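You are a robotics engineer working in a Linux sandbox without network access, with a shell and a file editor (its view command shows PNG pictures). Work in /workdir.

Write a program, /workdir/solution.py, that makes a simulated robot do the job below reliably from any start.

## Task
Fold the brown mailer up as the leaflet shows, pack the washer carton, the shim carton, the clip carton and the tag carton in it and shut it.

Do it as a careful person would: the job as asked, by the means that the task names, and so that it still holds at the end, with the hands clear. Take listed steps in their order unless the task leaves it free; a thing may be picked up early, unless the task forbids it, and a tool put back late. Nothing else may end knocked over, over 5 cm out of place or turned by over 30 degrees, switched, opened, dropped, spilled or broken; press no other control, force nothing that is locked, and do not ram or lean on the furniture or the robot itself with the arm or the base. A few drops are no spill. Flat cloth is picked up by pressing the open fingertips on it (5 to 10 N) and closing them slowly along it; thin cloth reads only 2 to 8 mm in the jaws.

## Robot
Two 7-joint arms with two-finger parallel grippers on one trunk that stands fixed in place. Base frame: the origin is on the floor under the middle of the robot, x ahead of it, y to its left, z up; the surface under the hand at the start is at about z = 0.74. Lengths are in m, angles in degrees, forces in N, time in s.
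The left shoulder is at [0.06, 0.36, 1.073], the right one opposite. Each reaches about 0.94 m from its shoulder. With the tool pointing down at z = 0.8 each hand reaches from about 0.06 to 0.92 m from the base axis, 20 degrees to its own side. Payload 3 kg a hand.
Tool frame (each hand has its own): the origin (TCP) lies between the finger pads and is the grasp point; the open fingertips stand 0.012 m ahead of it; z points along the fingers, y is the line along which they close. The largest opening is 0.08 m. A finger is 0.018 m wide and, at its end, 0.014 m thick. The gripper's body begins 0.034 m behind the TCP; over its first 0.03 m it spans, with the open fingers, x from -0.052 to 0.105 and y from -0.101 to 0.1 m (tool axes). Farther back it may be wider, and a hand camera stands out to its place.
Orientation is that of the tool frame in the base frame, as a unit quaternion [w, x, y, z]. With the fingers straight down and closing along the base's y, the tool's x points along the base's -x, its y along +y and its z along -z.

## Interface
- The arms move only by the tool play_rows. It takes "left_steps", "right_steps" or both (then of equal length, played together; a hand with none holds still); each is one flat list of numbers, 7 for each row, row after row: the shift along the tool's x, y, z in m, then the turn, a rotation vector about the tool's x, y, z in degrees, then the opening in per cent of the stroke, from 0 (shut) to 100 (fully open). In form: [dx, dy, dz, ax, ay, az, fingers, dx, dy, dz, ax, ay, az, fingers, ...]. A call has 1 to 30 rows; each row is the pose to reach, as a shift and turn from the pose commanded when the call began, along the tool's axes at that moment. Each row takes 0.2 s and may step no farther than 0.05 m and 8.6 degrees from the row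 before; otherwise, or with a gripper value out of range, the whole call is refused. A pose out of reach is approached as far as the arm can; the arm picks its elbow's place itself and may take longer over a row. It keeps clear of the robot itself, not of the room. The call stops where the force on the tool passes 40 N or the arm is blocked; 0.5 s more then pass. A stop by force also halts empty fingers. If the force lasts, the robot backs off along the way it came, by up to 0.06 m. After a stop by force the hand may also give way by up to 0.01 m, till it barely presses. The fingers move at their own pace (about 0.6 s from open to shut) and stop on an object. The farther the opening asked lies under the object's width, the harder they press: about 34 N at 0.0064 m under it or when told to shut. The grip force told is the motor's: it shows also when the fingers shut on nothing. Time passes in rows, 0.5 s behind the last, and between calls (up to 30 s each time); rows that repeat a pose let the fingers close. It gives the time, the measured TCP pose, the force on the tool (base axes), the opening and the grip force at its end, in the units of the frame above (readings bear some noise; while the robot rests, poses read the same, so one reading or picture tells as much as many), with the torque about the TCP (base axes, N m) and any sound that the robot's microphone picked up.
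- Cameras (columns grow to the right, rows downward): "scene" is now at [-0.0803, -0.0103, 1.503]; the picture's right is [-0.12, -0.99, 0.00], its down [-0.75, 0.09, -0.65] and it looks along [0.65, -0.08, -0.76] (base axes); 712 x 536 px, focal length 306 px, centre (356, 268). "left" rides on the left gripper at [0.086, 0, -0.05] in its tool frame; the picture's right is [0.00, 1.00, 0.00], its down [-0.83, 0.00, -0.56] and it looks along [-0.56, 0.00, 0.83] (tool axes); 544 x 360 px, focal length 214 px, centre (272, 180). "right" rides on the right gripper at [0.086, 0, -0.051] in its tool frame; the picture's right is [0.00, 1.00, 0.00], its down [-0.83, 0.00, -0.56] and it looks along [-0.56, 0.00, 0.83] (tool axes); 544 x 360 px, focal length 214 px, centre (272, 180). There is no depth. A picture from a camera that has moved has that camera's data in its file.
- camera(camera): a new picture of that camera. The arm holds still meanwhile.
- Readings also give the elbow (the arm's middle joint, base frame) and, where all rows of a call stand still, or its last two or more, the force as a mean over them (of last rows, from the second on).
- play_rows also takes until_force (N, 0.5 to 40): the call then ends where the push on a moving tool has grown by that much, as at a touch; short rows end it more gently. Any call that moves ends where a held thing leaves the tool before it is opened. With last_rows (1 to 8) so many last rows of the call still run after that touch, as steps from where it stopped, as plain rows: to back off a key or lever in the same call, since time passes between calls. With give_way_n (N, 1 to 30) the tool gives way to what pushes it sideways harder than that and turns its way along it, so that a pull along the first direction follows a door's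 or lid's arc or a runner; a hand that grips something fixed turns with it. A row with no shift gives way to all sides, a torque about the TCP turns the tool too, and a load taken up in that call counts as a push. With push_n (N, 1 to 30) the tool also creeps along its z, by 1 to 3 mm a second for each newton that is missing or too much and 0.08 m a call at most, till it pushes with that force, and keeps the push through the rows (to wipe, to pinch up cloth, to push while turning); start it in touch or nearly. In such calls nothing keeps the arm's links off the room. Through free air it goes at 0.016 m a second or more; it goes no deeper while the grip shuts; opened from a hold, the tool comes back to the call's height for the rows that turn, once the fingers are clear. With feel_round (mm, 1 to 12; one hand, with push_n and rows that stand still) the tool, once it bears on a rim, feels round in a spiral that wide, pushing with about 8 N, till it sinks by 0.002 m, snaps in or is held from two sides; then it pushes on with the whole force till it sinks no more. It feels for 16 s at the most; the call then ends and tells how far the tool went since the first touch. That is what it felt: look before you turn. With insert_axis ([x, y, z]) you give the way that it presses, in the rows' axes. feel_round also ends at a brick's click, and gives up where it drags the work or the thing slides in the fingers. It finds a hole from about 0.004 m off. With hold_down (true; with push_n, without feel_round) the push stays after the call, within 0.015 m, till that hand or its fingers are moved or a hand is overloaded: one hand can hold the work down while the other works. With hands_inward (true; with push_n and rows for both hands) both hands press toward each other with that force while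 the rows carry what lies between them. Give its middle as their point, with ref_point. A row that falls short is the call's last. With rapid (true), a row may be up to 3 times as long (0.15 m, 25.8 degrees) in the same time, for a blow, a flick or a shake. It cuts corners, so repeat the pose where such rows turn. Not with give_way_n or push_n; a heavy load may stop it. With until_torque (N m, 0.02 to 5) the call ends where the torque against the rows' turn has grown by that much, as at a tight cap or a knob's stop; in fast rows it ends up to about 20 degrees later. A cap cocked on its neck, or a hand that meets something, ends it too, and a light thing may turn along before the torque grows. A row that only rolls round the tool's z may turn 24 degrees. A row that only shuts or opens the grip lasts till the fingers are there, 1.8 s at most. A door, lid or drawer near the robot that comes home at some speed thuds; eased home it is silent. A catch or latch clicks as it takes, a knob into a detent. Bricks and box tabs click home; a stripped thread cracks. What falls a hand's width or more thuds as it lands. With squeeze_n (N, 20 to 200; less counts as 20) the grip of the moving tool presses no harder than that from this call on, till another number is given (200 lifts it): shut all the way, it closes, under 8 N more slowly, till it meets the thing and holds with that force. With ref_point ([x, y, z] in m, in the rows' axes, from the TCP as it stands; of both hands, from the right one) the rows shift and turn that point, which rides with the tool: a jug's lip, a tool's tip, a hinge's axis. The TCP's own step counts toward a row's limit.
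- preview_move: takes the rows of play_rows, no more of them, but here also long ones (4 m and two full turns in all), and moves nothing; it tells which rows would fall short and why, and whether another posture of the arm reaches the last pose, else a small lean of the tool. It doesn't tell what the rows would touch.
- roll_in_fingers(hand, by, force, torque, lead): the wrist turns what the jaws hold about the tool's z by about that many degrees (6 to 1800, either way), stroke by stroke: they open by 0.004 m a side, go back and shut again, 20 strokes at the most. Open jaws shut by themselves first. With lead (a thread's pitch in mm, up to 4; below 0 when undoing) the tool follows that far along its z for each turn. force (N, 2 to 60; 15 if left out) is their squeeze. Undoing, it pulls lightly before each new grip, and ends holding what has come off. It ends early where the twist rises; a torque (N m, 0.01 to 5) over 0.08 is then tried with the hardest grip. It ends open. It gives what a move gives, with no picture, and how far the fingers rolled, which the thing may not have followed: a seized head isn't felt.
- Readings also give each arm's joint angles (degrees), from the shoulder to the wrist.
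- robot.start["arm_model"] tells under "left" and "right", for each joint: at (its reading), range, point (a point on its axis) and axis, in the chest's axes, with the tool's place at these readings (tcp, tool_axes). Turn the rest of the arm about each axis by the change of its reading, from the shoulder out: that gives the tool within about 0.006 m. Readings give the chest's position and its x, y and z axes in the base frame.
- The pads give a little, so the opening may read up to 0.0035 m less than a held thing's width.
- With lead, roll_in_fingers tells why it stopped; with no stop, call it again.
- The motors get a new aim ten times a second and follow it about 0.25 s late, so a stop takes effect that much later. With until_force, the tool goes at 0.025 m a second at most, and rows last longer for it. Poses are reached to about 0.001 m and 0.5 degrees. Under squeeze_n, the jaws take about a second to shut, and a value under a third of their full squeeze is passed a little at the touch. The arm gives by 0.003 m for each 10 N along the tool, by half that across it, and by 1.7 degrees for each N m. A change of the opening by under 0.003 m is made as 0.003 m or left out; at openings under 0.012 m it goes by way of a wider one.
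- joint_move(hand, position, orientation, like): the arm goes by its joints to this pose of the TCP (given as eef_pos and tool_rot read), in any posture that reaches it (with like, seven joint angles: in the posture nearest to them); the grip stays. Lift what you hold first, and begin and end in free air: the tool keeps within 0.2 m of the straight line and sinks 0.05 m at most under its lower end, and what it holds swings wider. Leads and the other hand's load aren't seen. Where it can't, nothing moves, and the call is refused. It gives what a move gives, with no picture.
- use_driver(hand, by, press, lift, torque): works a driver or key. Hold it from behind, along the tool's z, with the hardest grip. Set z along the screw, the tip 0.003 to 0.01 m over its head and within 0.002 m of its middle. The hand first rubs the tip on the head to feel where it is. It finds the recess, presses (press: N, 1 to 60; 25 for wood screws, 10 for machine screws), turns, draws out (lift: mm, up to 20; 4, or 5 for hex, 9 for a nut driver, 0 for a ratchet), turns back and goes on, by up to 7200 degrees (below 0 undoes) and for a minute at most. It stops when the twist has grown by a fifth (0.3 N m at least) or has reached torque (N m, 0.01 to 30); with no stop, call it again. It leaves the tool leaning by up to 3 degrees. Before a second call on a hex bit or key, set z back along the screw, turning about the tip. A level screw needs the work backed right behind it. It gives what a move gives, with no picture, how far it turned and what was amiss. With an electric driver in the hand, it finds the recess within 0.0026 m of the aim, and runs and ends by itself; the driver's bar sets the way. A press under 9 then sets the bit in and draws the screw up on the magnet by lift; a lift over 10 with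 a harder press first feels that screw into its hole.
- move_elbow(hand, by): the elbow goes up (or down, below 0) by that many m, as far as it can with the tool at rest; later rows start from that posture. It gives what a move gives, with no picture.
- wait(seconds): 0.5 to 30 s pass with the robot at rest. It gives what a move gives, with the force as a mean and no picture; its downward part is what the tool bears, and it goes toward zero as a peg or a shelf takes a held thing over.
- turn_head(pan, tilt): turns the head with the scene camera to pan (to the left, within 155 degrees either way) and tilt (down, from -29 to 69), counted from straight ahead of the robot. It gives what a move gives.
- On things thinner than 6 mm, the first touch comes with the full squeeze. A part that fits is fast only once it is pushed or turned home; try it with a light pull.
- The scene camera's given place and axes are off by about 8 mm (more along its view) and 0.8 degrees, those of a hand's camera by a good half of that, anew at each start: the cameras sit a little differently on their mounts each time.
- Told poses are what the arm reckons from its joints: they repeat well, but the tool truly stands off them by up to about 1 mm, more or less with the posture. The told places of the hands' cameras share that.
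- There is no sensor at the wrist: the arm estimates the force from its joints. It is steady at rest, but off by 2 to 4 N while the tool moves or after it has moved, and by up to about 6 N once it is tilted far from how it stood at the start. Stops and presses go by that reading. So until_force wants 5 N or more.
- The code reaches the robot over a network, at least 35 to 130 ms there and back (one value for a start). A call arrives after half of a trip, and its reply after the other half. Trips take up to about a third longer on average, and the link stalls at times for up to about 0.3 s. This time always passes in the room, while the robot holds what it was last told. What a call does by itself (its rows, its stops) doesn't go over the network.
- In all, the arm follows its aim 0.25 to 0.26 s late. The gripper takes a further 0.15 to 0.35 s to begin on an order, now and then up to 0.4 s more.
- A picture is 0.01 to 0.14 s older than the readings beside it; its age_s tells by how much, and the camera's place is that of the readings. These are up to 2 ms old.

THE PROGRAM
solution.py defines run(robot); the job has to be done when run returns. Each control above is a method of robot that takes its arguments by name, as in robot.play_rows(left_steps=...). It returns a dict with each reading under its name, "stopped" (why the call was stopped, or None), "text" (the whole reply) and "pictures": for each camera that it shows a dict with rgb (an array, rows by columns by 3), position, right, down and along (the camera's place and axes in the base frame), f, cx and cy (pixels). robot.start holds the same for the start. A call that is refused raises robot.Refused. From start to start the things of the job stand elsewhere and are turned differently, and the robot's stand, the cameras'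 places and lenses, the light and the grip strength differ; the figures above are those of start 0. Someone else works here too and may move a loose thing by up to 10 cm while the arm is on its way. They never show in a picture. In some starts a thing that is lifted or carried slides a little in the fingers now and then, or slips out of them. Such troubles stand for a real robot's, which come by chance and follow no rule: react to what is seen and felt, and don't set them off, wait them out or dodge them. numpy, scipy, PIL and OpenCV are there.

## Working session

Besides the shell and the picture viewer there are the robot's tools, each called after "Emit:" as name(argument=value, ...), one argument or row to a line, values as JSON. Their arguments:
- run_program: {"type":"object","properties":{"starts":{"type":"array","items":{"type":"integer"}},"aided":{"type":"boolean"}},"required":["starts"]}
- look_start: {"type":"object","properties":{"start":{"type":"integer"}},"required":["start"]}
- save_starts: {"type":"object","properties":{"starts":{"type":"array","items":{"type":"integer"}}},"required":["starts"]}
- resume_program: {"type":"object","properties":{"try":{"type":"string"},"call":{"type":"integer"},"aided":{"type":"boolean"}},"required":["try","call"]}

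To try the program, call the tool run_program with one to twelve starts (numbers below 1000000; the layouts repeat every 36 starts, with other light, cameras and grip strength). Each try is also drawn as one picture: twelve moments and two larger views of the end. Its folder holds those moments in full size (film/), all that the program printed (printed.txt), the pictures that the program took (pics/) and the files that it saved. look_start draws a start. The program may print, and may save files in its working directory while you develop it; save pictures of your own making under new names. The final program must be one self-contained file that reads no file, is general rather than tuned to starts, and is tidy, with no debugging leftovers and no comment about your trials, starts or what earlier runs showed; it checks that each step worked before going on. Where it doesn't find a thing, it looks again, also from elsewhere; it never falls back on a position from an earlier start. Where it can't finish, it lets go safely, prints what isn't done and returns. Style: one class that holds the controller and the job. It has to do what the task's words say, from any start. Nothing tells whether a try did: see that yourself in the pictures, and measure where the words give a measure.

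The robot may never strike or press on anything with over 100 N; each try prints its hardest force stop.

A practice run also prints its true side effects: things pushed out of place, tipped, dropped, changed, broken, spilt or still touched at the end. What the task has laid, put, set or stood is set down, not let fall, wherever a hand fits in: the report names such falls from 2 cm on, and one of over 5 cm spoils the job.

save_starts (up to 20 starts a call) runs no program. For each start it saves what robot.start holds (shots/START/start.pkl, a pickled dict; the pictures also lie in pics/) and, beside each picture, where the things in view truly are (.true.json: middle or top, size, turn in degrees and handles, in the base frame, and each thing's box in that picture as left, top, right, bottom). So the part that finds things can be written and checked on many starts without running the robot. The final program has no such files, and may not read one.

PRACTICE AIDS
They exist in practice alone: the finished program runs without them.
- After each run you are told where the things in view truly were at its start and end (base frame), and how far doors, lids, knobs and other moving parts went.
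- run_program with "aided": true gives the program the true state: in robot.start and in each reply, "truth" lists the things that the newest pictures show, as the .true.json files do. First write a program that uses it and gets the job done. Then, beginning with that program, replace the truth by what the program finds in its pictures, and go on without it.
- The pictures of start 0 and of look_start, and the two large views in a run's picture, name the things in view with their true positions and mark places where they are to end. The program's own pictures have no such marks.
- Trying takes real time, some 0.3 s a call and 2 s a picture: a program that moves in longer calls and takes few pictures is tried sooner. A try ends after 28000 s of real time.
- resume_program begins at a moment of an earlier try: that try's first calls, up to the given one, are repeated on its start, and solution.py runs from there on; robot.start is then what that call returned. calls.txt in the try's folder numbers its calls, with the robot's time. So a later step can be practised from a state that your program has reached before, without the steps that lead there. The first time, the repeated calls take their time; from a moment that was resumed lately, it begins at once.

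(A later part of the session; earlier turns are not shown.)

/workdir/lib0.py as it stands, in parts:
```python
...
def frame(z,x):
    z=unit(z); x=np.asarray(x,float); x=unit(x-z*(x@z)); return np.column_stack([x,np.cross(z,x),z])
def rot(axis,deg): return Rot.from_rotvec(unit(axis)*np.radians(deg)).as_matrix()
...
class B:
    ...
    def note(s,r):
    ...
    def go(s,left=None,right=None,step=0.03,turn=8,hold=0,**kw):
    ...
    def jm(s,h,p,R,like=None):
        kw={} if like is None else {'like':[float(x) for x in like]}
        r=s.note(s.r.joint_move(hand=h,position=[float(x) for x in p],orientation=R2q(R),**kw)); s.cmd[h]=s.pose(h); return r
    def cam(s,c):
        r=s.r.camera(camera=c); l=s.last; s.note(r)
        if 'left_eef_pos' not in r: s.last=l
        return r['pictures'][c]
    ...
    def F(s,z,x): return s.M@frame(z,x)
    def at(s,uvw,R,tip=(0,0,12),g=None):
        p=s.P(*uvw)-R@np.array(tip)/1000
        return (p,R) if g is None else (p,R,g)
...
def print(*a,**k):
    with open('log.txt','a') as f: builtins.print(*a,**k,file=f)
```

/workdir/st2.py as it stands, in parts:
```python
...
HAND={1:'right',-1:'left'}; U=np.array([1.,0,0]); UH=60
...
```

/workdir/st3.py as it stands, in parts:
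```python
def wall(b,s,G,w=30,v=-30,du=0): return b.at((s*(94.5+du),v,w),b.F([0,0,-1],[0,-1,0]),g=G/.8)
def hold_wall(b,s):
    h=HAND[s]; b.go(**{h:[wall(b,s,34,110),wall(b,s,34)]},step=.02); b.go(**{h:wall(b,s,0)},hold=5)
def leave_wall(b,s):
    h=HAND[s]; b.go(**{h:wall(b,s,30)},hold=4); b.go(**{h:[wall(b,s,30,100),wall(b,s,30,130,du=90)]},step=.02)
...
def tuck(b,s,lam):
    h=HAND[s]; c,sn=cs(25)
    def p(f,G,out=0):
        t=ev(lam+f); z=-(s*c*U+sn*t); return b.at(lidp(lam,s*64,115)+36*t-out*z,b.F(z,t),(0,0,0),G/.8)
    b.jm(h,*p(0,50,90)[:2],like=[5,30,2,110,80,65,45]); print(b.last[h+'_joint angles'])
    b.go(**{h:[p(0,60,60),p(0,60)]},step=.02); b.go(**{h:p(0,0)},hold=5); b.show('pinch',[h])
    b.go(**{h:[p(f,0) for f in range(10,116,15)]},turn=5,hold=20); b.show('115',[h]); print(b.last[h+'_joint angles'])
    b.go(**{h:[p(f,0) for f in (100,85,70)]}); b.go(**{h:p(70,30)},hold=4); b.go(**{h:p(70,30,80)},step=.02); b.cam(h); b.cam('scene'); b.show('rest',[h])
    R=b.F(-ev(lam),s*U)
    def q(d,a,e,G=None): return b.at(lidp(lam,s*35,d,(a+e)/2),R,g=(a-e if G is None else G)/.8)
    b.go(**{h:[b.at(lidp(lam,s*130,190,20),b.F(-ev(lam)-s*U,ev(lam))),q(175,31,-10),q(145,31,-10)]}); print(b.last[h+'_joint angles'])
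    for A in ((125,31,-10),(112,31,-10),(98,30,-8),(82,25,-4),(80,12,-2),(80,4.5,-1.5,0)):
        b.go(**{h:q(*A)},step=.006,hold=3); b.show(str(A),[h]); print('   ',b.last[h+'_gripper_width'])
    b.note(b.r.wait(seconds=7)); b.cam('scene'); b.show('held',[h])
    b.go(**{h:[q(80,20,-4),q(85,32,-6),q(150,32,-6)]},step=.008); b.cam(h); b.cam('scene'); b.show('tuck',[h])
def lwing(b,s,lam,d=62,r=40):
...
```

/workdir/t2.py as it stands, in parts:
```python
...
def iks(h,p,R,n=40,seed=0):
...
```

```bash
cd /workdir; cat kin.py; cat t2.py; cat lg.sh; cat vis.py
```

```text
# notes
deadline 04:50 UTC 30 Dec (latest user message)
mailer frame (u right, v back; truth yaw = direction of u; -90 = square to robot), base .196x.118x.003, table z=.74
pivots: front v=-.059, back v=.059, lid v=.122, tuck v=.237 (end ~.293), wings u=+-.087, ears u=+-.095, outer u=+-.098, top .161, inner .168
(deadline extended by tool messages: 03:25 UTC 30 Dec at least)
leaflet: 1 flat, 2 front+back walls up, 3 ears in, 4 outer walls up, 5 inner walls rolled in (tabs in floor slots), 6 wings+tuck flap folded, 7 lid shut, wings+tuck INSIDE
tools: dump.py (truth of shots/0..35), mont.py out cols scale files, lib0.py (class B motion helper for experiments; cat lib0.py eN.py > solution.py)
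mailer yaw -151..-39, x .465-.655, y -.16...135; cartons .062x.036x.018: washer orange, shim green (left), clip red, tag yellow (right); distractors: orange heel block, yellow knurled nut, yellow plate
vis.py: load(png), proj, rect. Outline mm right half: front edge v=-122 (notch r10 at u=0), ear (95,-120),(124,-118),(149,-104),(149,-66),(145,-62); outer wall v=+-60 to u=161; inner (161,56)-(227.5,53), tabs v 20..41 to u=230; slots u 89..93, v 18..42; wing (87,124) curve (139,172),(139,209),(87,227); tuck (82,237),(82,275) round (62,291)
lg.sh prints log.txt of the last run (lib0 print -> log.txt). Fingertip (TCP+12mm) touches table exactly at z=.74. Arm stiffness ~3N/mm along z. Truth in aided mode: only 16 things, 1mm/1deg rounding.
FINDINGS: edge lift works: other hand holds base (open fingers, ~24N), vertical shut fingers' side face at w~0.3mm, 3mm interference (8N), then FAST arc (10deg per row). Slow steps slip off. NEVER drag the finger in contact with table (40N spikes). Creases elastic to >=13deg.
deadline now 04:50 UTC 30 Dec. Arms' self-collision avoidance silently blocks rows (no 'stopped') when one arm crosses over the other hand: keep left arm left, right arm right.
import numpy as np
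from scipy.spatial.transform import Rotation as Rot
DH=[(0,0,0),(0,0,-90),(0,.316,90),(.0825,0,90),(-.0825,.384,-90),(0,0,90),(.088,0,90)]
LO=np.array([-164,-99,-164,6,-164,-33,-209.]); HI=np.array([164,99,164,174,164,179,119.])
def toq(h,j):
    s=-1 if h=='left' else 1; j=np.asarray(j,float)
    return np.radians([s*j[0],j[1],s*j[2],-j[3],s*j[4],180-j[5],s*j[6]+45])
def fk(h,j):
    q=toq(h,j); T=np.eye(4); T[:3,3]=[0.06,0.36 if h=='left' else -0.36,1.073]; out=[]
    for (a,d,al),t in zip(DH,q):
        ca,sa=np.cos(np.radians(al)),np.sin(np.radians(al)); c,s=np.cos(t),np.sin(t)
        T=T@np.array([[c,-s,0,a],[s*ca,c*ca,-sa,-d*sa],[s*sa,c*sa,ca,d*ca],[0,0,0,1]]); out.append(T)
    c,s=np.cos(np.radians(135)),np.sin(np.radians(135))
    out.append(T@np.array([[c,-s,0,0],[s,c,0,0],[0,0,1,0.207],[0,0,0,1]])); return out
if __name__=='__main__':
    np.set_printoptions(precision=4,suppress=True)
    print(fk('left',[15.8,12.3,3.9,112.6,-1.0,55.2,20.1])[-1]); print(fk('right',[12.8,30.4,11.9,85.2,7.4,96.0,23.6])[-1],fk('right',[12.8,30.4,11.9,85.2,7.4,96.0,23.6])[3][:3,3])
J0={'left':np.array([15.8,12.3,3.9,112.6,-1.0,55.2,20.1]),'right':np.array([4.6,-17.6,4.8,147.7,1.9,49.9,7.9])}
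def jac(h,j):
    F=fk(h,j); p=F[-1][:3,3]; s=-1 if h=='left' else 1; sg=[s,1,s,-1,s,-1,s]
    return F[-1],np.array([np.r_[np.cross(F[i][:3,2],p-F[i][:3,3]),F[i][:3,2]*.3]*sg[i] for i in range(7)]).T
def ik(h,p,R,j=None,n=200):
    """local IK with joint limits; returns joints, pos err mm, rot err deg"""
    j=J0[h].copy() if j is None else np.array(j,float)
    for it in range(n):
        T,J=jac(h,j); e=np.r_[p-T[:3,3],.3*Rot.from_matrix(R@T[:3,:3].T).as_rotvec()]
        if np.linalg.norm(e)<2e-4 and it>15: break
        e2=e*min(1,.04/np.linalg.norm(e)); W=np.ones(7)
        for _ in range(3):
            Jw=J*W; Ji=Jw.T@np.linalg.inv(Jw@Jw.T+2e-4*np.eye(6))
            z=np.zeros(7); z[2]=-np.radians(j[2])*.05
            z+=-.05*(np.clip(j-(HI-20),0,None)-np.clip(LO+20-j,0,None))*np.pi/180*4
            d=np.degrees(W*(Ji@e2+(np.eye(7)-Ji@Jw)@z*(it<n*.7)))
            bad=((j+d>HI)|(j+d<LO))&(W>0)
            if not bad.any(): break
            W[bad]=0
        j=np.clip(j+d,LO,HI)
    return j,np.linalg.norm(e[:3])*1000,np.degrees(np.linalg.norm(e[3:])/.3)
from kin import *
exec(open('lib0.py').read().split('class B')[0])
def iks(h,p,R,n=40,seed=0):
    rng=np.random.default_rng(seed); out=[]
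    for i in range(n):
        j=rng.uniform(LO*.8,HI*.8); j[3]=rng.uniform(90,160)
        for it in range(60):
            T,J=jac(h,j); e=np.r_[p-T[:3,3],.3*Rot.from_matrix(R@T[:3,:3].T).as_rotvec()]
            if np.linalg.norm(e)<3e-4: break
            j=np.clip(j+np.degrees(J.T@np.linalg.solve(J@J.T+1e-3*np.eye(6),e*min(1,.1/np.linalg.norm(e)))),LO+4,HI-4)
        if np.linalg.norm(e)<1e-3: out.append(j)
    return sorted(out,key=lambda j:np.abs(j-J0[h])[:3].sum())
if __name__=='__main__':
  s=lambda d:np.sin(np.radians(d)); c=lambda d:np.cos(np.radians(d))
  for x in (.33,.43):
    for t in (45,):
        print(x,t)
        for j in iks('left',np.array([x,.045,.745]),frame([s(t),0,-c(t)],[0,1,0]),120)[:14]:
            F=fk('left',j); print('  ',np.round(j).astype(int),'elbow',np.round(F[3][:3,3],2),'wrist',np.round(F[5][:3,3],2))
D=$(ls -d /workdir/runs/* | tail -1); echo $D; cat $(find $D -name log.txt) | cut -c1-${1:-220}
import numpy as np, json, cv2
from PIL import Image
def load(p):
    d=json.load(open(p[:-4]+'.json')); d={k:np.array(v) for k,v in d.items()}; d['rgb']=np.array(Image.open(p).convert('RGB')); return d
def proj(c,P):
    d=np.asarray(P)-c['position']; z=d@c['along']
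    return np.stack([c['cx']+c['f']*(d@c['right'])/z,c['cy']+c['f']*(d@c['down'])/z],-1)
def rect(c,o,yaw,ur,vr,res,z):
    u,v=np.meshgrid(np.arange(ur[0],ur[1],res),np.arange(vr[1],vr[0],-res)); a=np.radians(yaw)
    P=np.stack([o[0]+u*np.cos(a)-v*np.sin(a),o[1]+u*np.sin(a)+v*np.cos(a),u*0+z],-1)
    q=(proj(c,P)-0.5).astype(np.float32); return cv2.remap(c['rgb'],q[...,0],q[...,1],cv2.INTER_CUBIC)
```

```bash
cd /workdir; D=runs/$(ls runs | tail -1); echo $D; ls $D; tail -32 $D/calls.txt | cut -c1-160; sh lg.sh
```

```text
runs/041_start0
calls.txt
film
film.png
log.txt
pics
printed.txt
solution.py
162 272.7 s play_rows
163 276.0 s play_rows
164 276.0 s camera
165 278.2 s play_rows
166 280.4 s play_rows
167 280.4 s camera
168 283.1 s play_rows
169 285.4 s play_rows
170 287.3 s play_rows
171 289.6 s play_rows
172 291.0 s play_rows
173 292.5 s play_rows
174 292.6 s camera
175 292.6 s camera
176 292.7 s camera
177 294.3 s play_rows
178 296.8 s play_rows
179 296.9 s camera
180 298.6 s play_rows
181 300.7 s play_rows
182 304.5 s joint_move
183 306.0 s play_rows
184 308.6 s play_rows
185 315.1 s play_rows
186 318.3 s play_rows
187 320.0 s play_rows
188 321.9 s play_rows
189 323.3 s play_rows
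190 323.3 s camera
191 323.4 s camera
192 329.2 s play_rows
193 329.2 s camera
/workdir/runs/041_start0
released  | m [-1.0, -1.0, 1.0] -90.0 0 rfe=90 lwt=89 rwt=84 riw=95 row=90 fw=90 liw=90 low=90 lfe=90 lbe=90 l=-25 bw=90 rlw=1
hold  l:[-94.2, -29.7, 30.2] F[1.7, 2.6, 1.3] r:[199.8, -59.0, 139.6] F[-0.1, 0.4, 2.2] | m [1.0, -1.0, 2.0] -90.0 0 rfe=90 lwt=89 rwt=84 riw=95 row=90 fw=90 liw=91 low=90 lfe=90 lbe=90 l=-25 bw=90 rlw=1
[16.4, 19.3, -13.0, 119.1, 72.7, 81.0, 69.0]
pinch  r:[52.6, 120.8, 196.8] F[0.4, -0.8, 1.1] | m [1.0, -1.0, 2.0] -90.0 0 rfe=90 lwt=89 rwt=84 riw=95 fw=90 liw=91 low=90 lfe=90 lbe=90 l=-25 bw=90 rlw=1
115  r:[52.5, 76.4, 169.2] F[-1.0, -3.3, 6.6] | m [1.0, 1.0, 2.0] -89.0 0 lwt=89 rwt=84 riw=95 fw=90 liw=91 low=90 lfe=90 lbe=90 rbe=90 l=-22 bw=88 rlw=-10 tf=113
[23.3, 19.8, -4.8, 144.3, 132.7, 80.0, -76.9]
rest  r:[125.2, 61.7, 214.2] F[0.3, 0.7, 1.3] | m [1.0, -1.0, 2.0] -90.0 0 rfe=90 lwt=89 rwt=84 riw=95 fw=90 liw=91 low=90 lfe=90 lbe=90 l=-25 bw=90 rlw=-1 tf=65 llw=1
   note: {'right hand OOR': 'row 17 (row 17: joint 7 at its end (1 is at the shoulder); short by 0.006 m and 8.0 degrees)'}
ABORT  l:[-94.1, -29.5, 30.2] F[0.6, 1.7, 0.9] r:[104.6, 125.2, 238.8] F[0.1, -0.1, 0.5] | m [1.0, -1.0, 2.0] -90.0 0 rfe=90 lwt=89 rwt=84 riw=95 fw=90 liw=91 low=90 lfe=90 lbe=90 l=-25 bw=90 rlw=-1 tf=65 llw=1
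```

```bash
cd /workdir; cat > t5.py <<'E'
from t2 import *
def cs(a): return np.cos(np.radians(a)),np.sin(np.radians(a))
def ev(a): return np.array([0,*cs(a)])
U=np.array([1.,0,0]); M=rot([0,0,1],-90); o=np.array([.444,0,.74])
def lidp(lam,u,d,x=0): return np.array([u,59,64.5])+d*ev(lam)+x*ev(lam+90)
def show(tag,h,uvw,z,x):
    R=M@frame(z,x); p=o+M@np.array(uvw)/1000-R[:,2]*.012
    print(tag,[np.round(j).astype(int).tolist() for j in iks(h,p,R,40)[:3]])
lam=65
show('udie out','right',lidp(lam,35,145,10),-ev(lam),U)
show('udie in','right',lidp(lam,35,145,10),-ev(lam),-U)
c,sn=cs(10)
show('wing','right',lidp(lam,120,62,-40),-(c*U+sn*ev(lam)),ev(lam))
show('wing','right',lidp(lam,58,62,4),-(c*U+sn*ev(lam)),ev(lam))
E
python3 t5.py
```

```text
udie out [[10, 30, 24, 95, 1, 78, -58], [4, 32, 30, 95, -2, 78, -56], [31, 28, -2, 94, 13, 80, -66]]
udie in [[28, 28, 1, 94, 12, 79, 115], [48, 31, -23, 94, 22, 82, 108], [62, 35, -40, 93, 31, 85, 103]]
wing [[6, 37, -2, 119, 87, 83, 49], [-2, 37, 6, 119, 84, 79, 50], [-3, 37, 7, 119, 83, 78, 50]]
wing [[2, 32, 10, 126, 91, 74, 48], [13, 31, 0, 126, 94, 79, 48], [-7, 33, 20, 126, 88, 70, 48]]
```

```bash
cd /workdir; python3 - <<'E'
s=open('st3.py').read()
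s=s.replace("""    R=b.F(-ev(lam),s*U)
    def q(""","""def tuck2(b,s,lam):
    h=HAND[s]; R=b.F(-ev(lam),s*U)
    def q(""")
s=s.replace("""    b.go(**{h:[b.at(lidp(lam,s*130,190,20),b.F(-ev(lam)-s*U,ev(lam))),q(175,31,-10),q(145,31,-10)]}); print(b.last[h+'_joint angles'])
""","""    b.go(**{h:(b.cmd[h][0]+[0,0,.07],b.cmd[h][1])})
    b.jm(h,*q(200,31,-10)[:2],like=[31,28,-2,94,13,80,-66])
    b.go(**{h:[q(175,31,-10),q(145,31,-10)]}); print(b.last[h+'_joint angles'])
""")
open('st3.py','w').write(s)
E
cat > e29.py <<'E'
def main(b):
    b.o=np.array([.444,-.001,.74]); b.M=rot([0,0,1],-90); b.cam('scene')
    tuck2(b,1,65); lam=b.T['back wall']['now']+b.T['lid']['now']; print(lam); lwing(b,1,lam)
E
cat lib0.py st2.py st3.py e29.py > solution.py
```

```text
(no output)
```

Emit:
resume_program(
  try="041_start0",
  call=191,
  aided=true,
)

```text
start 0: the program ran to its end; ended at 372 s after 25 calls; force stops 0; side effects: mailer left side is still touched; mailer left inner is still touched; picture: runs/042_start0/film.png
truly, at the start (base frame, m): brown mailer middle [0.487, -0.1, 0.741], turned -85.0 degrees; washer carton middle [0.525, 0.219, 0.749], turned -28.0 degrees; brown mailer inside top [0.491, -0.099, 0.743], turned -85.0 degrees; shim carton middle [0.692, 0.153, 0.749], turned -98.0 degrees; clip carton middle [0.646, -0.391, 0.749], turned -133.0 degrees; tag carton middle [0.691, -0.298, 0.749], turned -19.0 degrees; brown mailer right inner wall middle [0.505, -0.298, 0.741], turned to 0.0 degrees (shut 90.0, open 0.0); brown mailer right wall top middle [0.502, -0.264, 0.741], turned to 0.0 degrees (shut 90.0, open 0.0); brown mailer right outer wall middle [0.499, -0.229, 0.741], turned to -0.0 degrees (shut 90.0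, open 0.0); brown mailer right front ear middle [0.409, -0.228, 0.741], turned to -0.0 degrees (shut 90.0, open 0.0); brown mailer left lid wing middle [0.657, 0.026, 0.741], turned to 0.0 degrees (shut 90.0, open 0.0); brown mailer right back ear middle [0.587, -0.212, 0.741], turned to 0.0 degrees (shut 90.0, open 0.0); brown mailer left back ear middle [0.565, 0.029, 0.741], turned to 0.0 degrees (shut 90.0, open 0.0); knurled nut middle [0.488, -0.465, 0.749], turned -90.0 degrees; brown mailer left inner wall middle [0.469, 0.099, 0.741], turned to 0.0 degrees (shut 90.0, open 0.0); brown mailer left wall top middle [0.472, 0.065, 0.741], turned to 0.0 degrees (shut 90.0, open 0.0)
truly, at the end (base frame, m): brown mailer middle [0.444, -0.002, 0.742], turned -90.0 degrees; washer carton middle [0.507, 0.253, 0.749], turned -56.0 degrees; brown mailer inside top [0.448, -0.002, 0.743], turned -90.0 degrees; shim carton middle [0.692, 0.153, 0.749], turned -98.0 degrees; brown mailer left front ear middle [0.41, 0.093, 0.772], turned to 89.5 degrees (shut 90.0, open 0.0); brown mailer left inner wall middle [0.443, 0.09, 0.774], turned to 91.7 degrees (shut 90.0, open 0.0); brown mailer left outer wall middle [0.443, 0.096, 0.773], turned to 89.6 degrees (shut 90.0, open 0.0); brown mailer left wall top middle [0.443, 0.093, 0.805], turned to 88.7 degrees (shut 90.0, open 0.0); brown mailer front wall middle [0.384, -0.002, 0.773], turned to 89.9 degrees (shut 90.0, open 0.0); brown mailer right lid wing middle [0.509, -0.085, 0.867], turned to 100.7 degrees (shut 90.0, open 0.0); brown mailer back wall middle [0.502, -0.002, 0.773], turned to 90.2 degrees (shut 90.0, open 0.0); brown mailer left lid wing middle [0.529, 0.108, 0.856], turned to 0.6 degrees (shut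 90.0, open 0.0); brown mailer right wall top middle [0.444, -0.098, 0.805], turned to 84.1 degrees (shut 90.0, open 0.0); brown mailer lid middle [0.529, -0.002, 0.855], turned to -28.1 degrees (shut 90.0, open 0.0); brown mailer right outer wall middle [0.444, -0.101, 0.773], turned to 89.6 degrees (shut 90.0, open 0.0); brown mailer right inner wall middle [0.444, -0.094, 0.774], turned to 95.2 degrees (shut 90.0, open 0.0)
truly, parts that move: brown mailer right inner wall turns from 90 (shut) to 0 (open) degrees: 0 at the start, 0 to 95.2 on the way, 95.2 at the end; brown mailer right wall top turns from 90 (shut) to 0 (open) degrees: 0 at the start, 0 to 84.1 on the way, 84.1 at the end; brown mailer right outer wall turns from 90 (shut) to 0 (open) degrees: -0 at the start, -0 to 89.6 on the way, 89.6 at the end; brown mailer right front ear turns from 90 (shut) to 0 (open) degrees: -0 at the start, -0 to -0 on the way, -0 at the end; brown mailer left lid wing turns from 90 (shut) to 0 (open) degrees: 0 at the start, 0 to 0.6 on the way, 0.6 at the end; brown mailer right back ear turns from 90 (shut) to 0 (open) degrees: 0 at the start, 0 to 0 on the way, 0 at the end; brown mailer left back ear turns from 90 (shut) to 0 (open) degrees: 0 at the start, 0 to 89.6 on the way, 89.5 at the end; brown mailer left inner wall turns from 90 (shut) to 0 (open) degrees: 0 at the start, 0 to 91.7 on the way, 91.7 at the end
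```

```bash
cd /workdir; sh lg.sh
```

```text
/workdir/runs/042_start0
[27.6, 28.1, 1.8, 94.9, 11.5, 78.8, -64.9]
(125, 31, -10)  r:[34.1, 103.4, 182.8] F[-0.9, 0.5, 0.4] | m [1.0, -1.0, 2.0] -90.0 0 lfe=90 liw=91 low=90 lwt=89 lbe=90 fw=90 rlw=-1 bw=90 llw=1 tf=80 l=-26
    0.0409
(112, 31, -10)  r:[34.1, 98.1, 171.4] F[-0.5, 2.5, 2.5] | m [1.0, -1.0, 2.0] -90.0 0 lfe=90 liw=91 low=90 lwt=89 lbe=90 fw=90 rlw=-1 bw=90 llw=1 tf=96 l=-27
    0.0409
(98, 30, -8)  r:[34.0, 91.8, 159.1] F[0.1, -0.5, 4.0] | m [1.0, -1.0, 2.0] -90.0 0 lfe=90 liw=91 low=90 lwt=89 lbe=90 fw=90 rlw=-1 bw=90 llw=1 tf=118 l=-26
    0.0381
(82, 25, -4)  r:[34.0, 85.0, 144.4] F[0.2, 0.4, 3.1] | m [1.0, -1.0, 2.0] -90.0 0 lfe=90 liw=91 low=90 lwt=89 lbe=90 fw=90 rlw=-1 bw=90 llw=1 tf=141 l=-27
    0.0294
(80, 12, -2)  r:[34.1, 88.6, 139.5] F[-1.5, 2.9, 0.5] | m [1.0, -1.0, 2.0] -90.0 0 lfe=90 liw=91 low=90 lwt=89 lbe=90 fw=90 rlw=-1 bw=90 llw=1 tf=172 l=-24
    0.0073
(80, 4.5, -1.5, 0)  r:[33.9, 92.1, 138.2] F[0.3, -0.3, 3.1] | m [1.0, -1.0, 2.0] -90.0 0 lfe=90 liw=91 low=90 lwt=89 lbe=90 fw=90 rlw=-1 bw=89 llw=1 tf=172 l=-25
    0.0075
held  r:[33.9, 92.1, 138.2] F[0.3, -0.3, 3.1] | m [1.0, -1.0, 2.0] -90.0 0 lfe=90 liw=91 low=90 lwt=89 lbe=90 fw=90 rlw=-1 bw=89 llw=1 tf=172 l=-25
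tuck  r:[34.6, 111.4, 206.4] F[-0.1, 0.6, 0.8] | m [1.0, -1.0, 2.0] -90.0 0 lfe=90 liw=91 low=90 lwt=89 lbe=90 fw=90 rlw=-1 bw=90 llw=1 tf=104 l=-27
62.99999999999999
behind  r:[122.0, 140.4, 92.6] F[0.1, -0.1, 2.0] | m [1.0, -1.0, 2.0] -90.0 0 lfe=90 liw=92 low=90 lwt=89 fw=90 rlw=5 bw=90 llw=1 tf=104 l=-30 rwt=84
90  r:[92.5, 81.5, 122.4] F[2.2, 0.5, 0.7] | m [0.0, 1.0, 4.0] -89.0 2 lfe=90 liw=91 low=90 lwt=89 fw=90 rlw=62 tf=104 l=-8 riw=95 rwt=84 row=90
in  r:[58.7, 79.6, 123.6] F[2.7, 0.3, 2.7] | m [0.0, 3.0, 4.0] -88.0 1 lfe=90 liw=92 low=90 lwt=89 fw=90 rlw=136 tf=104 l=-27 riw=95 rwt=84
sq  r:[58.5, 83.9, 121.3] F[2.4, 1.2, 2.2] | m [1.0, -0.0, 4.0] -89.0 1 lfe=90 liw=92 low=90 lwt=89 fw=90 rlw=170 bw=90 tf=104 l=-27 riw=95 rwt=84
out  r:[199.8, 78.7, 124.2] F[-1.1, -0.5, 1.6] | m [1.0, -0.0, 2.0] -90.0 0 lfe=90 liw=92 low=90 lwt=89 fw=90 rlw=101 bw=90 llw=1 tf=104 l=-28 riw=95 rwt=84 row=90
```

```bash
cd /workdir; ls runs/042_start0/pics | tail -8; tail -3 runs/042_start0/calls.txt
```

```text
257_scene.json
257_scene.png
265_scene.json
265_scene.png
267_right.json
267_right.png
268_scene.json
268_scene.png
214 372.2 s play_rows
215 372.2 s camera
216 372.3 s camera
```

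View /workdir/runs/042_start0/film.png

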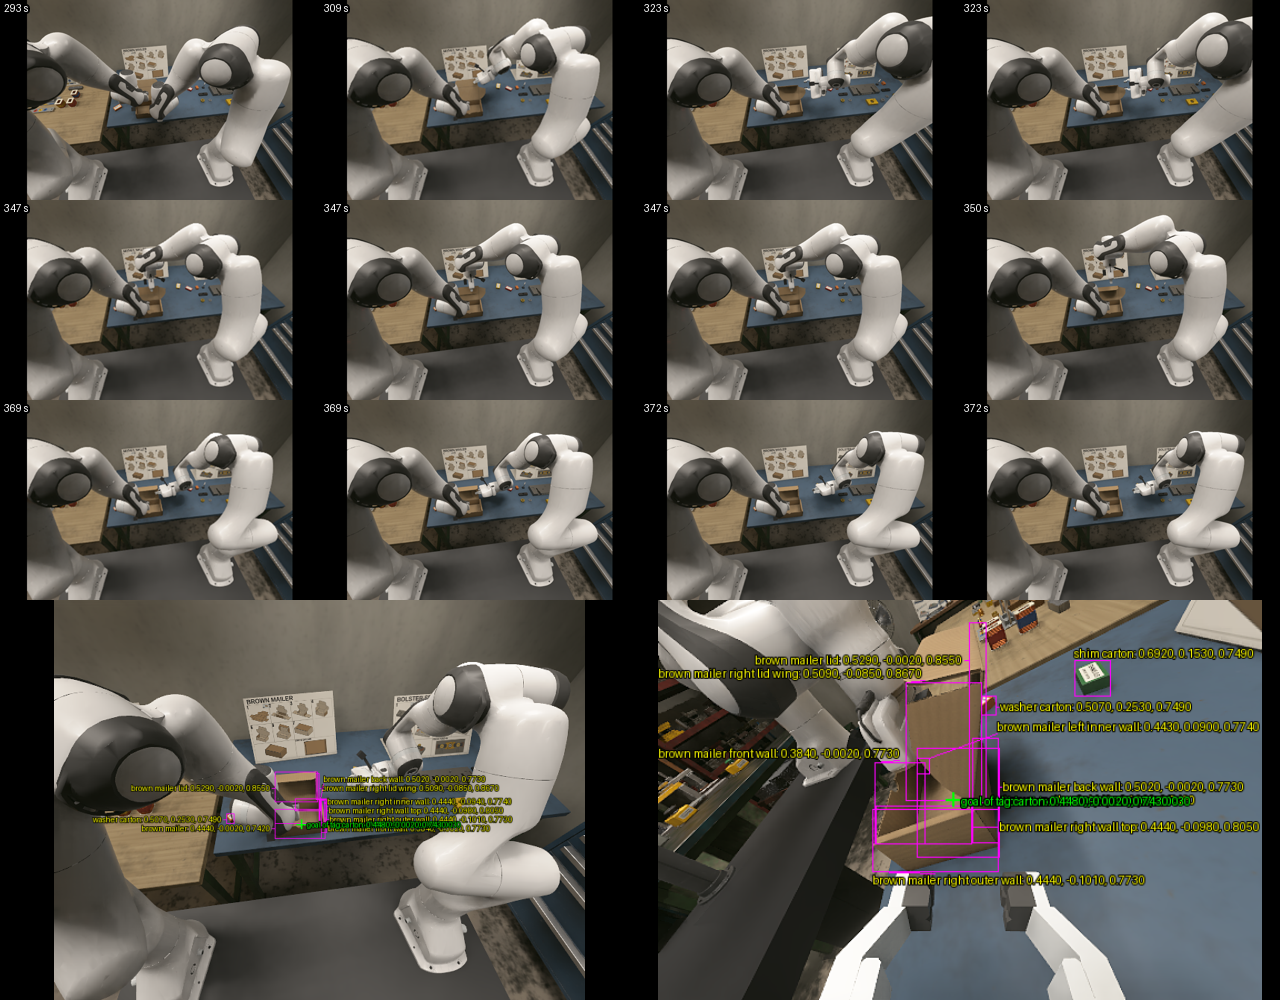

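```bash
cd /workdir; cat >> st3.py <<'E'
def down_hold(b,s,v=20,t=40,w=63.5):
    h=HAND[s]; c,sn=cs(t); R=b.F([-s*sn,0,-c],[s,0,0])
    b.go(**{h:[b.at((s*150,v,130),R,g=0),b.at((s*101,v,80),R,g=0)]},step=.02); b.go(**{h:b.at((s*101,v,w),R,g=0)},step=.004,hold=2); b.show('down',[h]); print(b.last[h+'_joint angles'])
E
cat > e30.py <<'E'
def main(b):
    b.o=np.array([.444,-.001,.74]); b.M=rot([0,0,1],-90); b.cam('scene')
    leave_wall(b,-1); b.go(left=wall(b,-1,30,170,du=180))
    b.go(right=(b.cmd['right'][0]+[0,0,.05],b.cmd['right'][1]))
    b.jm('right',*wall(b,1,34,130,du=60)[:2],like=[35,17,6,149,-6,15,-43])
    hold_wall(b,1); b.show('hold')
    lwing(b,-1,63)
    leave_wall(b,1); b.cam('scene'); b.show('left')
E
cat lib0.py st2.py st3.py e30.py > solution.py
```

```text
(no output)
```

Emit:
resume_program(
  try="042_start0",
  call=216,
  aided=true,
)

```text
start 0: the program ran to its end; ended at 412 s after 21 calls; force stops 0; side effects: none; picture: runs/043_start0/film.png
truly, at the start (base frame, m): brown mailer middle [0.487, -0.1, 0.741], turned -85.0 degrees; washer carton middle [0.525, 0.219, 0.749], turned -28.0 degrees; brown mailer inside top [0.491, -0.099, 0.743], turned -85.0 degrees; shim carton middle [0.692, 0.153, 0.749], turned -98.0 degrees; clip carton middle [0.646, -0.391, 0.749], turned -133.0 degrees; tag carton middle [0.691, -0.298, 0.749], turned -19.0 degrees; brown mailer right inner wall middle [0.505, -0.298, 0.741], turned to 0.0 degrees (shut 90.0, open 0.0); brown mailer right wall top middle [0.502, -0.264, 0.741], turned to 0.0 degrees (shut 90.0, open 0.0); brown mailer right outer wall middle [0.499, -0.229, 0.741], turned to -0.0 degrees (shut 90.0, open 0.0); brown mailer right front ear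 middle [0.409, -0.228, 0.741], turned to -0.0 degrees (shut 90.0, open 0.0); brown mailer left lid wing middle [0.657, 0.026, 0.741], turned to 0.0 degrees (shut 90.0, open 0.0); brown mailer right back ear middle [0.587, -0.212, 0.741], turned to 0.0 degrees (shut 90.0, open 0.0); brown mailer left back ear middle [0.565, 0.029, 0.741], turned to 0.0 degrees (shut 90.0, open 0.0); knurled nut middle [0.488, -0.465, 0.749], turned -90.0 degrees; brown mailer left inner wall middle [0.469, 0.099, 0.741], turned to 0.0 degrees (shut 90.0, open 0.0); brown mailer left wall top middle [0.472, 0.065, 0.741], turned to 0.0 degrees (shut 90.0, open 0.0)
truly, at the end (base frame, m): brown mailer middle [0.444, 0.0, 0.741], turned -90.0 degrees; washer carton middle [0.507, 0.253, 0.749], turned -56.0 degrees; brown mailer inside top [0.448, 0.0, 0.743], turned -90.0 degrees; shim carton middle [0.692, 0.153, 0.749], turned -98.0 degrees; clip carton middle [0.646, -0.391, 0.749], turned -133.0 degrees; tag carton middle [0.691, -0.298, 0.749], turned -19.0 degrees; brown mailer right wall top middle [0.444, -0.095, 0.805], turned to 84.0 degrees (shut 90.0, open 0.0); brown mailer left lid wing middle [0.509, 0.084, 0.867], turned to 98.2 degrees (shut 90.0, open 0.0); brown mailer right lid wing middle [0.509, -0.083, 0.867], turned to 100.6 degrees (shut 90.0, open 0.0); brown mailer right outer wall middle [0.444, -0.098, 0.773], turned to 89.6 degrees (shut 90.0, open 0.0); brown mailer right inner wall middle [0.444, -0.091, 0.774], turned to 95.4 degrees (shut 90.0, open 0.0); brown mailer left wall top middle [0.444, 0.095, 0.805], turned to 87.8 degrees (shut 90.0, open 0.0); brown mailer left outer wall middle [0.444, 0.099, 0.773], turned to 89.6 degrees (shut 90.0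, open 0.0); brown mailer left inner wall middle [0.444, 0.091, 0.774], turned to 91.5 degrees (shut 90.0, open 0.0); brown mailer lid middle [0.529, 0.0, 0.856], turned to -27.0 degrees (shut 90.0, open 0.0); brown mailer tuck flap middle [0.527, 0.0, 0.913], turned to 103.5 degrees (shut 90.0, open 0.0)
truly, parts that move: brown mailer right inner wall turns from 90 (shut) to 0 (open) degrees: 0 at the start, 0 to 96.3 on the way, 95.4 at the end; brown mailer right wall top turns from 90 (shut) to 0 (open) degrees: 0 at the start, 0 to 84.7 on the way, 84 at the end; brown mailer right outer wall turns from 90 (shut) to 0 (open) degrees: -0 at the start, -0 to 90.4 on the way, 89.6 at the end; brown mailer right front ear turns from 90 (shut) to 0 (open) degrees: -0 at the start, -0 to -0 on the way, -0 at the end; brown mailer left lid wing turns from 90 (shut) to 0 (open) degrees: 0 at the start, 0 to 167.6 on the way, 98.2 at the end; brown mailer right back ear turns from 90 (shut) to 0 (open) degrees: 0 at the start, 0 to 0 on the way, 0 at the end; brown mailer left back ear turns from 90 (shut) to 0 (open) degrees: 0 at the start, 0 to 90 on the way, 89.5 at the end; brown mailer left inner wall turns from 90 (shut) to 0 (open) degrees: 0 at the start, 0 to 91.7 on the way, 91.5 at the end
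```

```bash
cd /workdir; sh lg.sh; tail -1 runs/$(ls runs | tail -1)/calls.txt
```

```text
/workdir/runs/043_start0
hold  l:[-274.1, -30.8, 169.3] F[2.0, 1.8, 0.5] r:[94.4, -29.7, 30.0] F[0.6, 1.4, 2.0] | m [-1.0, 0.0, 2.0] -90.0 0 lfe=90 liw=92 low=90 lwt=88 lbe=90 fw=90 rlw=101 bw=90 rwt=84 l=-28 row=90 riw=96 tf=104
behind  l:[-122.2, 139.9, 93.2] F[4.8, 3.5, 3.0] | m [-1.0, 0.0, 2.0] -90.0 0 liw=92 low=90 lwt=88 lbe=90 fw=90 rlw=101 bw=90 llw=1 rwt=84 l=-28 row=90 riw=96 tf=104
90  l:[-92.0, 82.1, 123.4] F[-0.1, 0.2, 3.2] | m [0.0, 2.0, 5.0] -91.0 2 liw=92 low=90 lwt=88 lbe=90 fw=90 rlw=106 bw=91 llw=66 rwt=85 l=-9 row=90 riw=96 tf=104
in  l:[-58.0, 80.1, 124.1] F[3.7, -0.2, 1.6] | m [0.0, 3.0, 3.0] -91.0 1 liw=92 low=90 lwt=88 lbe=90 fw=90 rlw=101 bw=90 llw=136 rwt=84 l=-29 row=90 riw=96 tf=104
sq  l:[-58.1, 84.8, 121.9] F[3.6, -1.2, 1.4] | m [-1.0, 1.0, 3.0] -90.0 1 liw=92 low=90 lwt=88 lbe=90 fw=90 rlw=101 bw=90 llw=168 rwt=84 l=-27 row=90 riw=96 tf=104
out  l:[-199.7, 78.8, 124.5] F[8.3, -1.0, 1.9] | m [-1.0, 0.0, 2.0] -90.0 0 liw=92 low=90 lwt=88 lbe=90 fw=90 rlw=101 bw=90 llw=98 rwt=84 l=-27 row=90 riw=96 tf=104
left  l:[-199.8, 78.7, 124.4] F[6.0, 1.0, 2.1] r:[185.2, -30.1, 130.0] F[-0.9, 0.6, 1.7] | m [-1.0, 0.0, 1.0] -90.0 0 liw=92 low=90 lwt=88 lbe=90 rlw=101 llw=98 rwt=84 l=-27 row=90 riw=95 tf=104
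237 412.1 s camera
```

```bash
cd /workdir; cat >> st3.py <<'E'
def shut(b,s):
    h=HAND[s]; R=b.F([0,0,-1],[s,0,0])
    def p(lam,d=104,x=-1.5,dv=0): return b.at(lidp(lam,0,d,x)+[0,14+dv,0],R,g=0)
    b.go(**{h:[b.at((s*150,60,230),R,g=0),b.at((0,140,230),R,g=0),p(63,100,dv=25)]}); print(b.last[h+'_joint angles'])
    for lam in (90,110,130,140,145,150,155,160,165,170,175,178,180,181):
        b.go(**{h:p(lam)},step=.006,hold=2); b.cam(h); b.show(str(lam))
    b.note(b.r.wait(seconds=6)); b.show('held')
    b.go(**{h:p(170)},step=.004,hold=3); b.show('170'); b.go(**{h:p(180,x=-100)},step=.01,hold=3); b.cam('scene'); b.show('off')
    b.note(b.r.wait(seconds=10)); b.cam('scene'); b.show('later')
E
cat > e31.py <<'E'
def main(b):
    b.o=np.array([.444,0,.74]); b.M=rot([0,0,1],-90); b.cam('scene')
    b.jm('left',*b.at((-170,20,150),b.F([.64,0,-.77],[-1,0,0])),like=[48,24,-10,142,16,15,-60]); print(b.last['left_joint angles'])
    down_hold(b,-1); shut(b,1)
E
cat lib0.py st2.py st3.py e31.py > solution.py; cat > t5.py <<'E'
from t2 import *
def cs(a): return np.cos(np.radians(a)),np.sin(np.radians(a))
def ev(a): return np.array([0,*cs(a)])
U=np.array([1.,0,0]); M=rot([0,0,1],-90); o=np.array([.444,0,.74])
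def lidp(lam,u,d,x=0): return np.array([u,59,64.5])+d*ev(lam)+x*ev(lam+90)
def show(tag,h,uvw,z,x):
    R=M@frame(z,x); p=o+M@np.array(uvw)/1000-R[:,2]*.012
    print(tag,[np.round(j).astype(int).tolist() for j in iks(h,p,R,40)[:3]])
if __name__=='__main__':
  show('dh','left',(-101,20,64),[.64,0,-.77],-U)
  show('push','right',(0,130,150),[0,0,-1],U)
  show('push','right',(0,-30,66),[0,0,-1],U)
E
python3 t5.py
```

```text
dh [[23, 19, 4, 140, 88, 34, -145], [9, 19, 17, 140, 85, 30, -145], [3, 20, 23, 140, 84, 28, -145]]
push [[14, 27, 23, 109, -14, 46, -46], [37, 25, -2, 110, 1, 45, -56], [1, 31, 37, 109, -25, 48, -39]]
push [[38, 20, 7, 136, -6, 24, -40], [40, 20, 5, 136, -4, 24, -41], [19, 22, 24, 135, -20, 26, -30]]
```

```bash
cd /workdir; sed -i 's/like=\[48,24,-10,142,16,15,-60\]/like=[23,19,4,140,88,34,-145]/' e31.py; cat lib0.py st2.py st3.py e31.py > solution.py
```

```text
(no output)
```

Emit:
resume_program(
  try="043_start0",
  call=237,
  aided=true,
)

```text
start 0: the program ran to its end; ended at 435 s after 13 calls; force stops 1, the hardest at 43 N; side effects: mailer lid is still touched; picture: runs/044_start0/film.png
truly, at the start (base frame, m): brown mailer middle [0.487, -0.1, 0.741], turned -85.0 degrees; washer carton middle [0.525, 0.219, 0.749], turned -28.0 degrees; brown mailer inside top [0.491, -0.099, 0.743], turned -85.0 degrees; shim carton middle [0.692, 0.153, 0.749], turned -98.0 degrees; clip carton middle [0.646, -0.391, 0.749], turned -133.0 degrees; tag carton middle [0.691, -0.298, 0.749], turned -19.0 degrees; brown mailer right inner wall middle [0.505, -0.298, 0.741], turned to 0.0 degrees (shut 90.0, open 0.0); brown mailer right wall top middle [0.502, -0.264, 0.741], turned to 0.0 degrees (shut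 90.0, open 0.0); brown mailer right outer wall middle [0.499, -0.229, 0.741], turned to -0.0 degrees (shut 90.0, open 0.0); brown mailer right front ear middle [0.409, -0.228, 0.741], turned to -0.0 degrees (shut 90.0, open 0.0); brown mailer left lid wing middle [0.657, 0.026, 0.741], turned to 0.0 degrees (shut 90.0, open 0.0); brown mailer right back ear middle [0.587, -0.212, 0.741], turned to 0.0 degrees (shut 90.0, open 0.0); brown mailer left back ear middle [0.565, 0.029, 0.741], turned to 0.0 degrees (shut 90.0, open 0.0); knurled nut middle [0.488, -0.465, 0.749], turned -90.0 degrees; brown mailer left inner wall middle [0.469, 0.099, 0.741], turned to 0.0 degrees (shut 90.0, open 0.0); brown mailer left wall top middle [0.472, 0.065, 0.741], turned to 0.0 degrees (shut 90.0, open 0.0)
truly, at the end (base frame, m): brown mailer middle [0.367, -0.002, 0.742], turned -90.0 degrees; washer carton middle [0.507, 0.253, 0.749], turned -56.0 degrees; brown mailer inside top [0.371, -0.002, 0.743], turned -90.0 degrees; shim carton middle [0.692, 0.153, 0.749], turned -98.0 degrees; clip carton middle [0.646, -0.391, 0.749], turned -133.0 degrees; tag carton middle [0.691, -0.298, 0.749], turned -19.0 degrees; brown mailer tuck flap middle [0.412, -0.002, 0.916], turned to 103.4 degrees (shut 90.0, open 0.0); brown mailer lid middle [0.432, -0.002, 0.862], turned to -9.9 degrees (shut 90.0, open 0.0); brown mailer left lid wing middle [0.408, 0.082, 0.866], turned to 98.1 degrees (shut 90.0, open 0.0); brown mailer left wall top middle [0.365, 0.093, 0.805], turned to 87.8 degrees (shut 90.0, open 0.0); brown mailer left outer wall middle [0.366, 0.096, 0.773], turned to 89.6 degrees (shut 90.0, open 0.0); brown mailer left inner wall middle [0.366, 0.089, 0.774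], turned to 91.5 degrees (shut 90.0, open 0.0); brown mailer right lid wing middle [0.41, -0.085, 0.866], turned to 100.5 degrees (shut 90.0, open 0.0); brown mailer back wall middle [0.425, -0.002, 0.774], turned to 91.2 degrees (shut 90.0, open 0.0); brown mailer left front ear middle [0.333, 0.093, 0.772], turned to 89.5 degrees (shut 90.0, open 0.0); brown mailer right wall top middle [0.367, -0.097, 0.805], turned to 84.0 degrees (shut 90.0, open 0.0)
truly, parts that move: brown mailer right inner wall turns from 90 (shut) to 0 (open) degrees: 0 at the start, 0 to 96.3 on the way, 95.4 at the end; brown mailer right wall top turns from 90 (shut) to 0 (open) degrees: 0 at the start, 0 to 84.7 on the way, 84 at the end; brown mailer right outer wall turns from 90 (shut) to 0 (open) degrees: -0 at the start, -0 to 90.4 on the way, 89.6 at the end; brown mailer right front ear turns from 90 (shut) to 0 (open) degrees: -0 at the start, -0 to -0 on the way, -0 at the end; brown mailer left lid wing turns from 90 (shut) to 0 (open) degrees: 0 at the start, 0 to 98.2 on the way, 98.1 at the end; brown mailer right back ear turns from 90 (shut) to 0 (open) degrees: 0 at the start, 0 to 0 on the way, 0 at the end; brown mailer left back ear turns from 90 (shut) to 0 (open) degrees: 0 at the start, 0 to 0 on the way, 0 at the end; brown mailer left inner wall turns from 90 (shut) to 0 (open) degrees: 0 at the start, 0 to 91.7 on the way, 91.5 at the end
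```

```bash
cd /workdir; sh lg.sh; tail -1 runs/$(ls runs | tail -1)/calls.txt
```

```text
/workdir/runs/044_start0
[16.0, 1.0, -0.2, 148.9, 69.3, 41.1, -133.0]
down  l:[-101.4, 20.1, 63.7] F[3.1, -0.4, 4.1] | m [0.0, 0.0, 1.0] -90.0 0 rwt=84 llw=98 rlw=101 row=90 riw=95 lwt=88 low=90 liw=92 lfe=90 l=-27 fw=90 bw=90
[20.4, 18.6, 5.9, 140.3, 87.7, 33.3, -145.6]
[11.1, 29.8, 25.4, 106.0, -16.6, 48.0, -45.2]
90  l:[-101.1, 20.1, 63.4] F[4.2, -2.2, 2.4] r:[-0.9, 74.6, 167.8] F[1.1, 1.7, -0.4] | m [1.0, -31.0, 1.0] -90.0 0 rwt=84 llw=98 rlw=101 riw=95 lwt=88 low=90 liw=92 lfe=90 l=-17 tf=104 fw=90 bw=90
110  l:[-101.2, 20.1, 63.3] F[4.3, -2.2, 2.3] r:[-0.6, 38.6, 161.7] F[0.9, 0.1, 0.3] | m [2.0, -62.0, 2.0] -90.0 0 rwt=84 llw=98 rlw=100 riw=95 lwt=88 low=90 liw=92 lfe=90 l=-15 tf=103 fw=90 bw=91
130  l:[-101.1, 19.8, 63.6] F[4.4, -2.3, 2.3] r:[-1.1, 12.3, 160.4] F[6.6, 6.0, 33.8] | m [2.0, -70.0, 1.0] -90.0 0 rwt=84 llw=98 rlw=100 riw=95 lwt=88 low=90 liw=92 lfe=90 l=-6 tf=103 fw=90 bw=91
   note: {'stopped in row 2 (right hand)': 'the force on the tool passed its limit at 43 N (the readings are from after the stop); the commanded pose is now the measured one'}
ABORT  l:[-101.3, 20.1, 63.4] F[5.0, -1.6, 0.8] r:[-1.0, 12.6, 160.4] F[0.7, 2.3, 0.7] | m [2.0, -77.0, 2.0] -90.0 0 rwt=84 llw=98 rlw=100 row=90 riw=95 lwt=88 low=90 liw=92 lfe=90 l=-8 tf=103 fw=90 bw=91
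250 434.8 s camera
```

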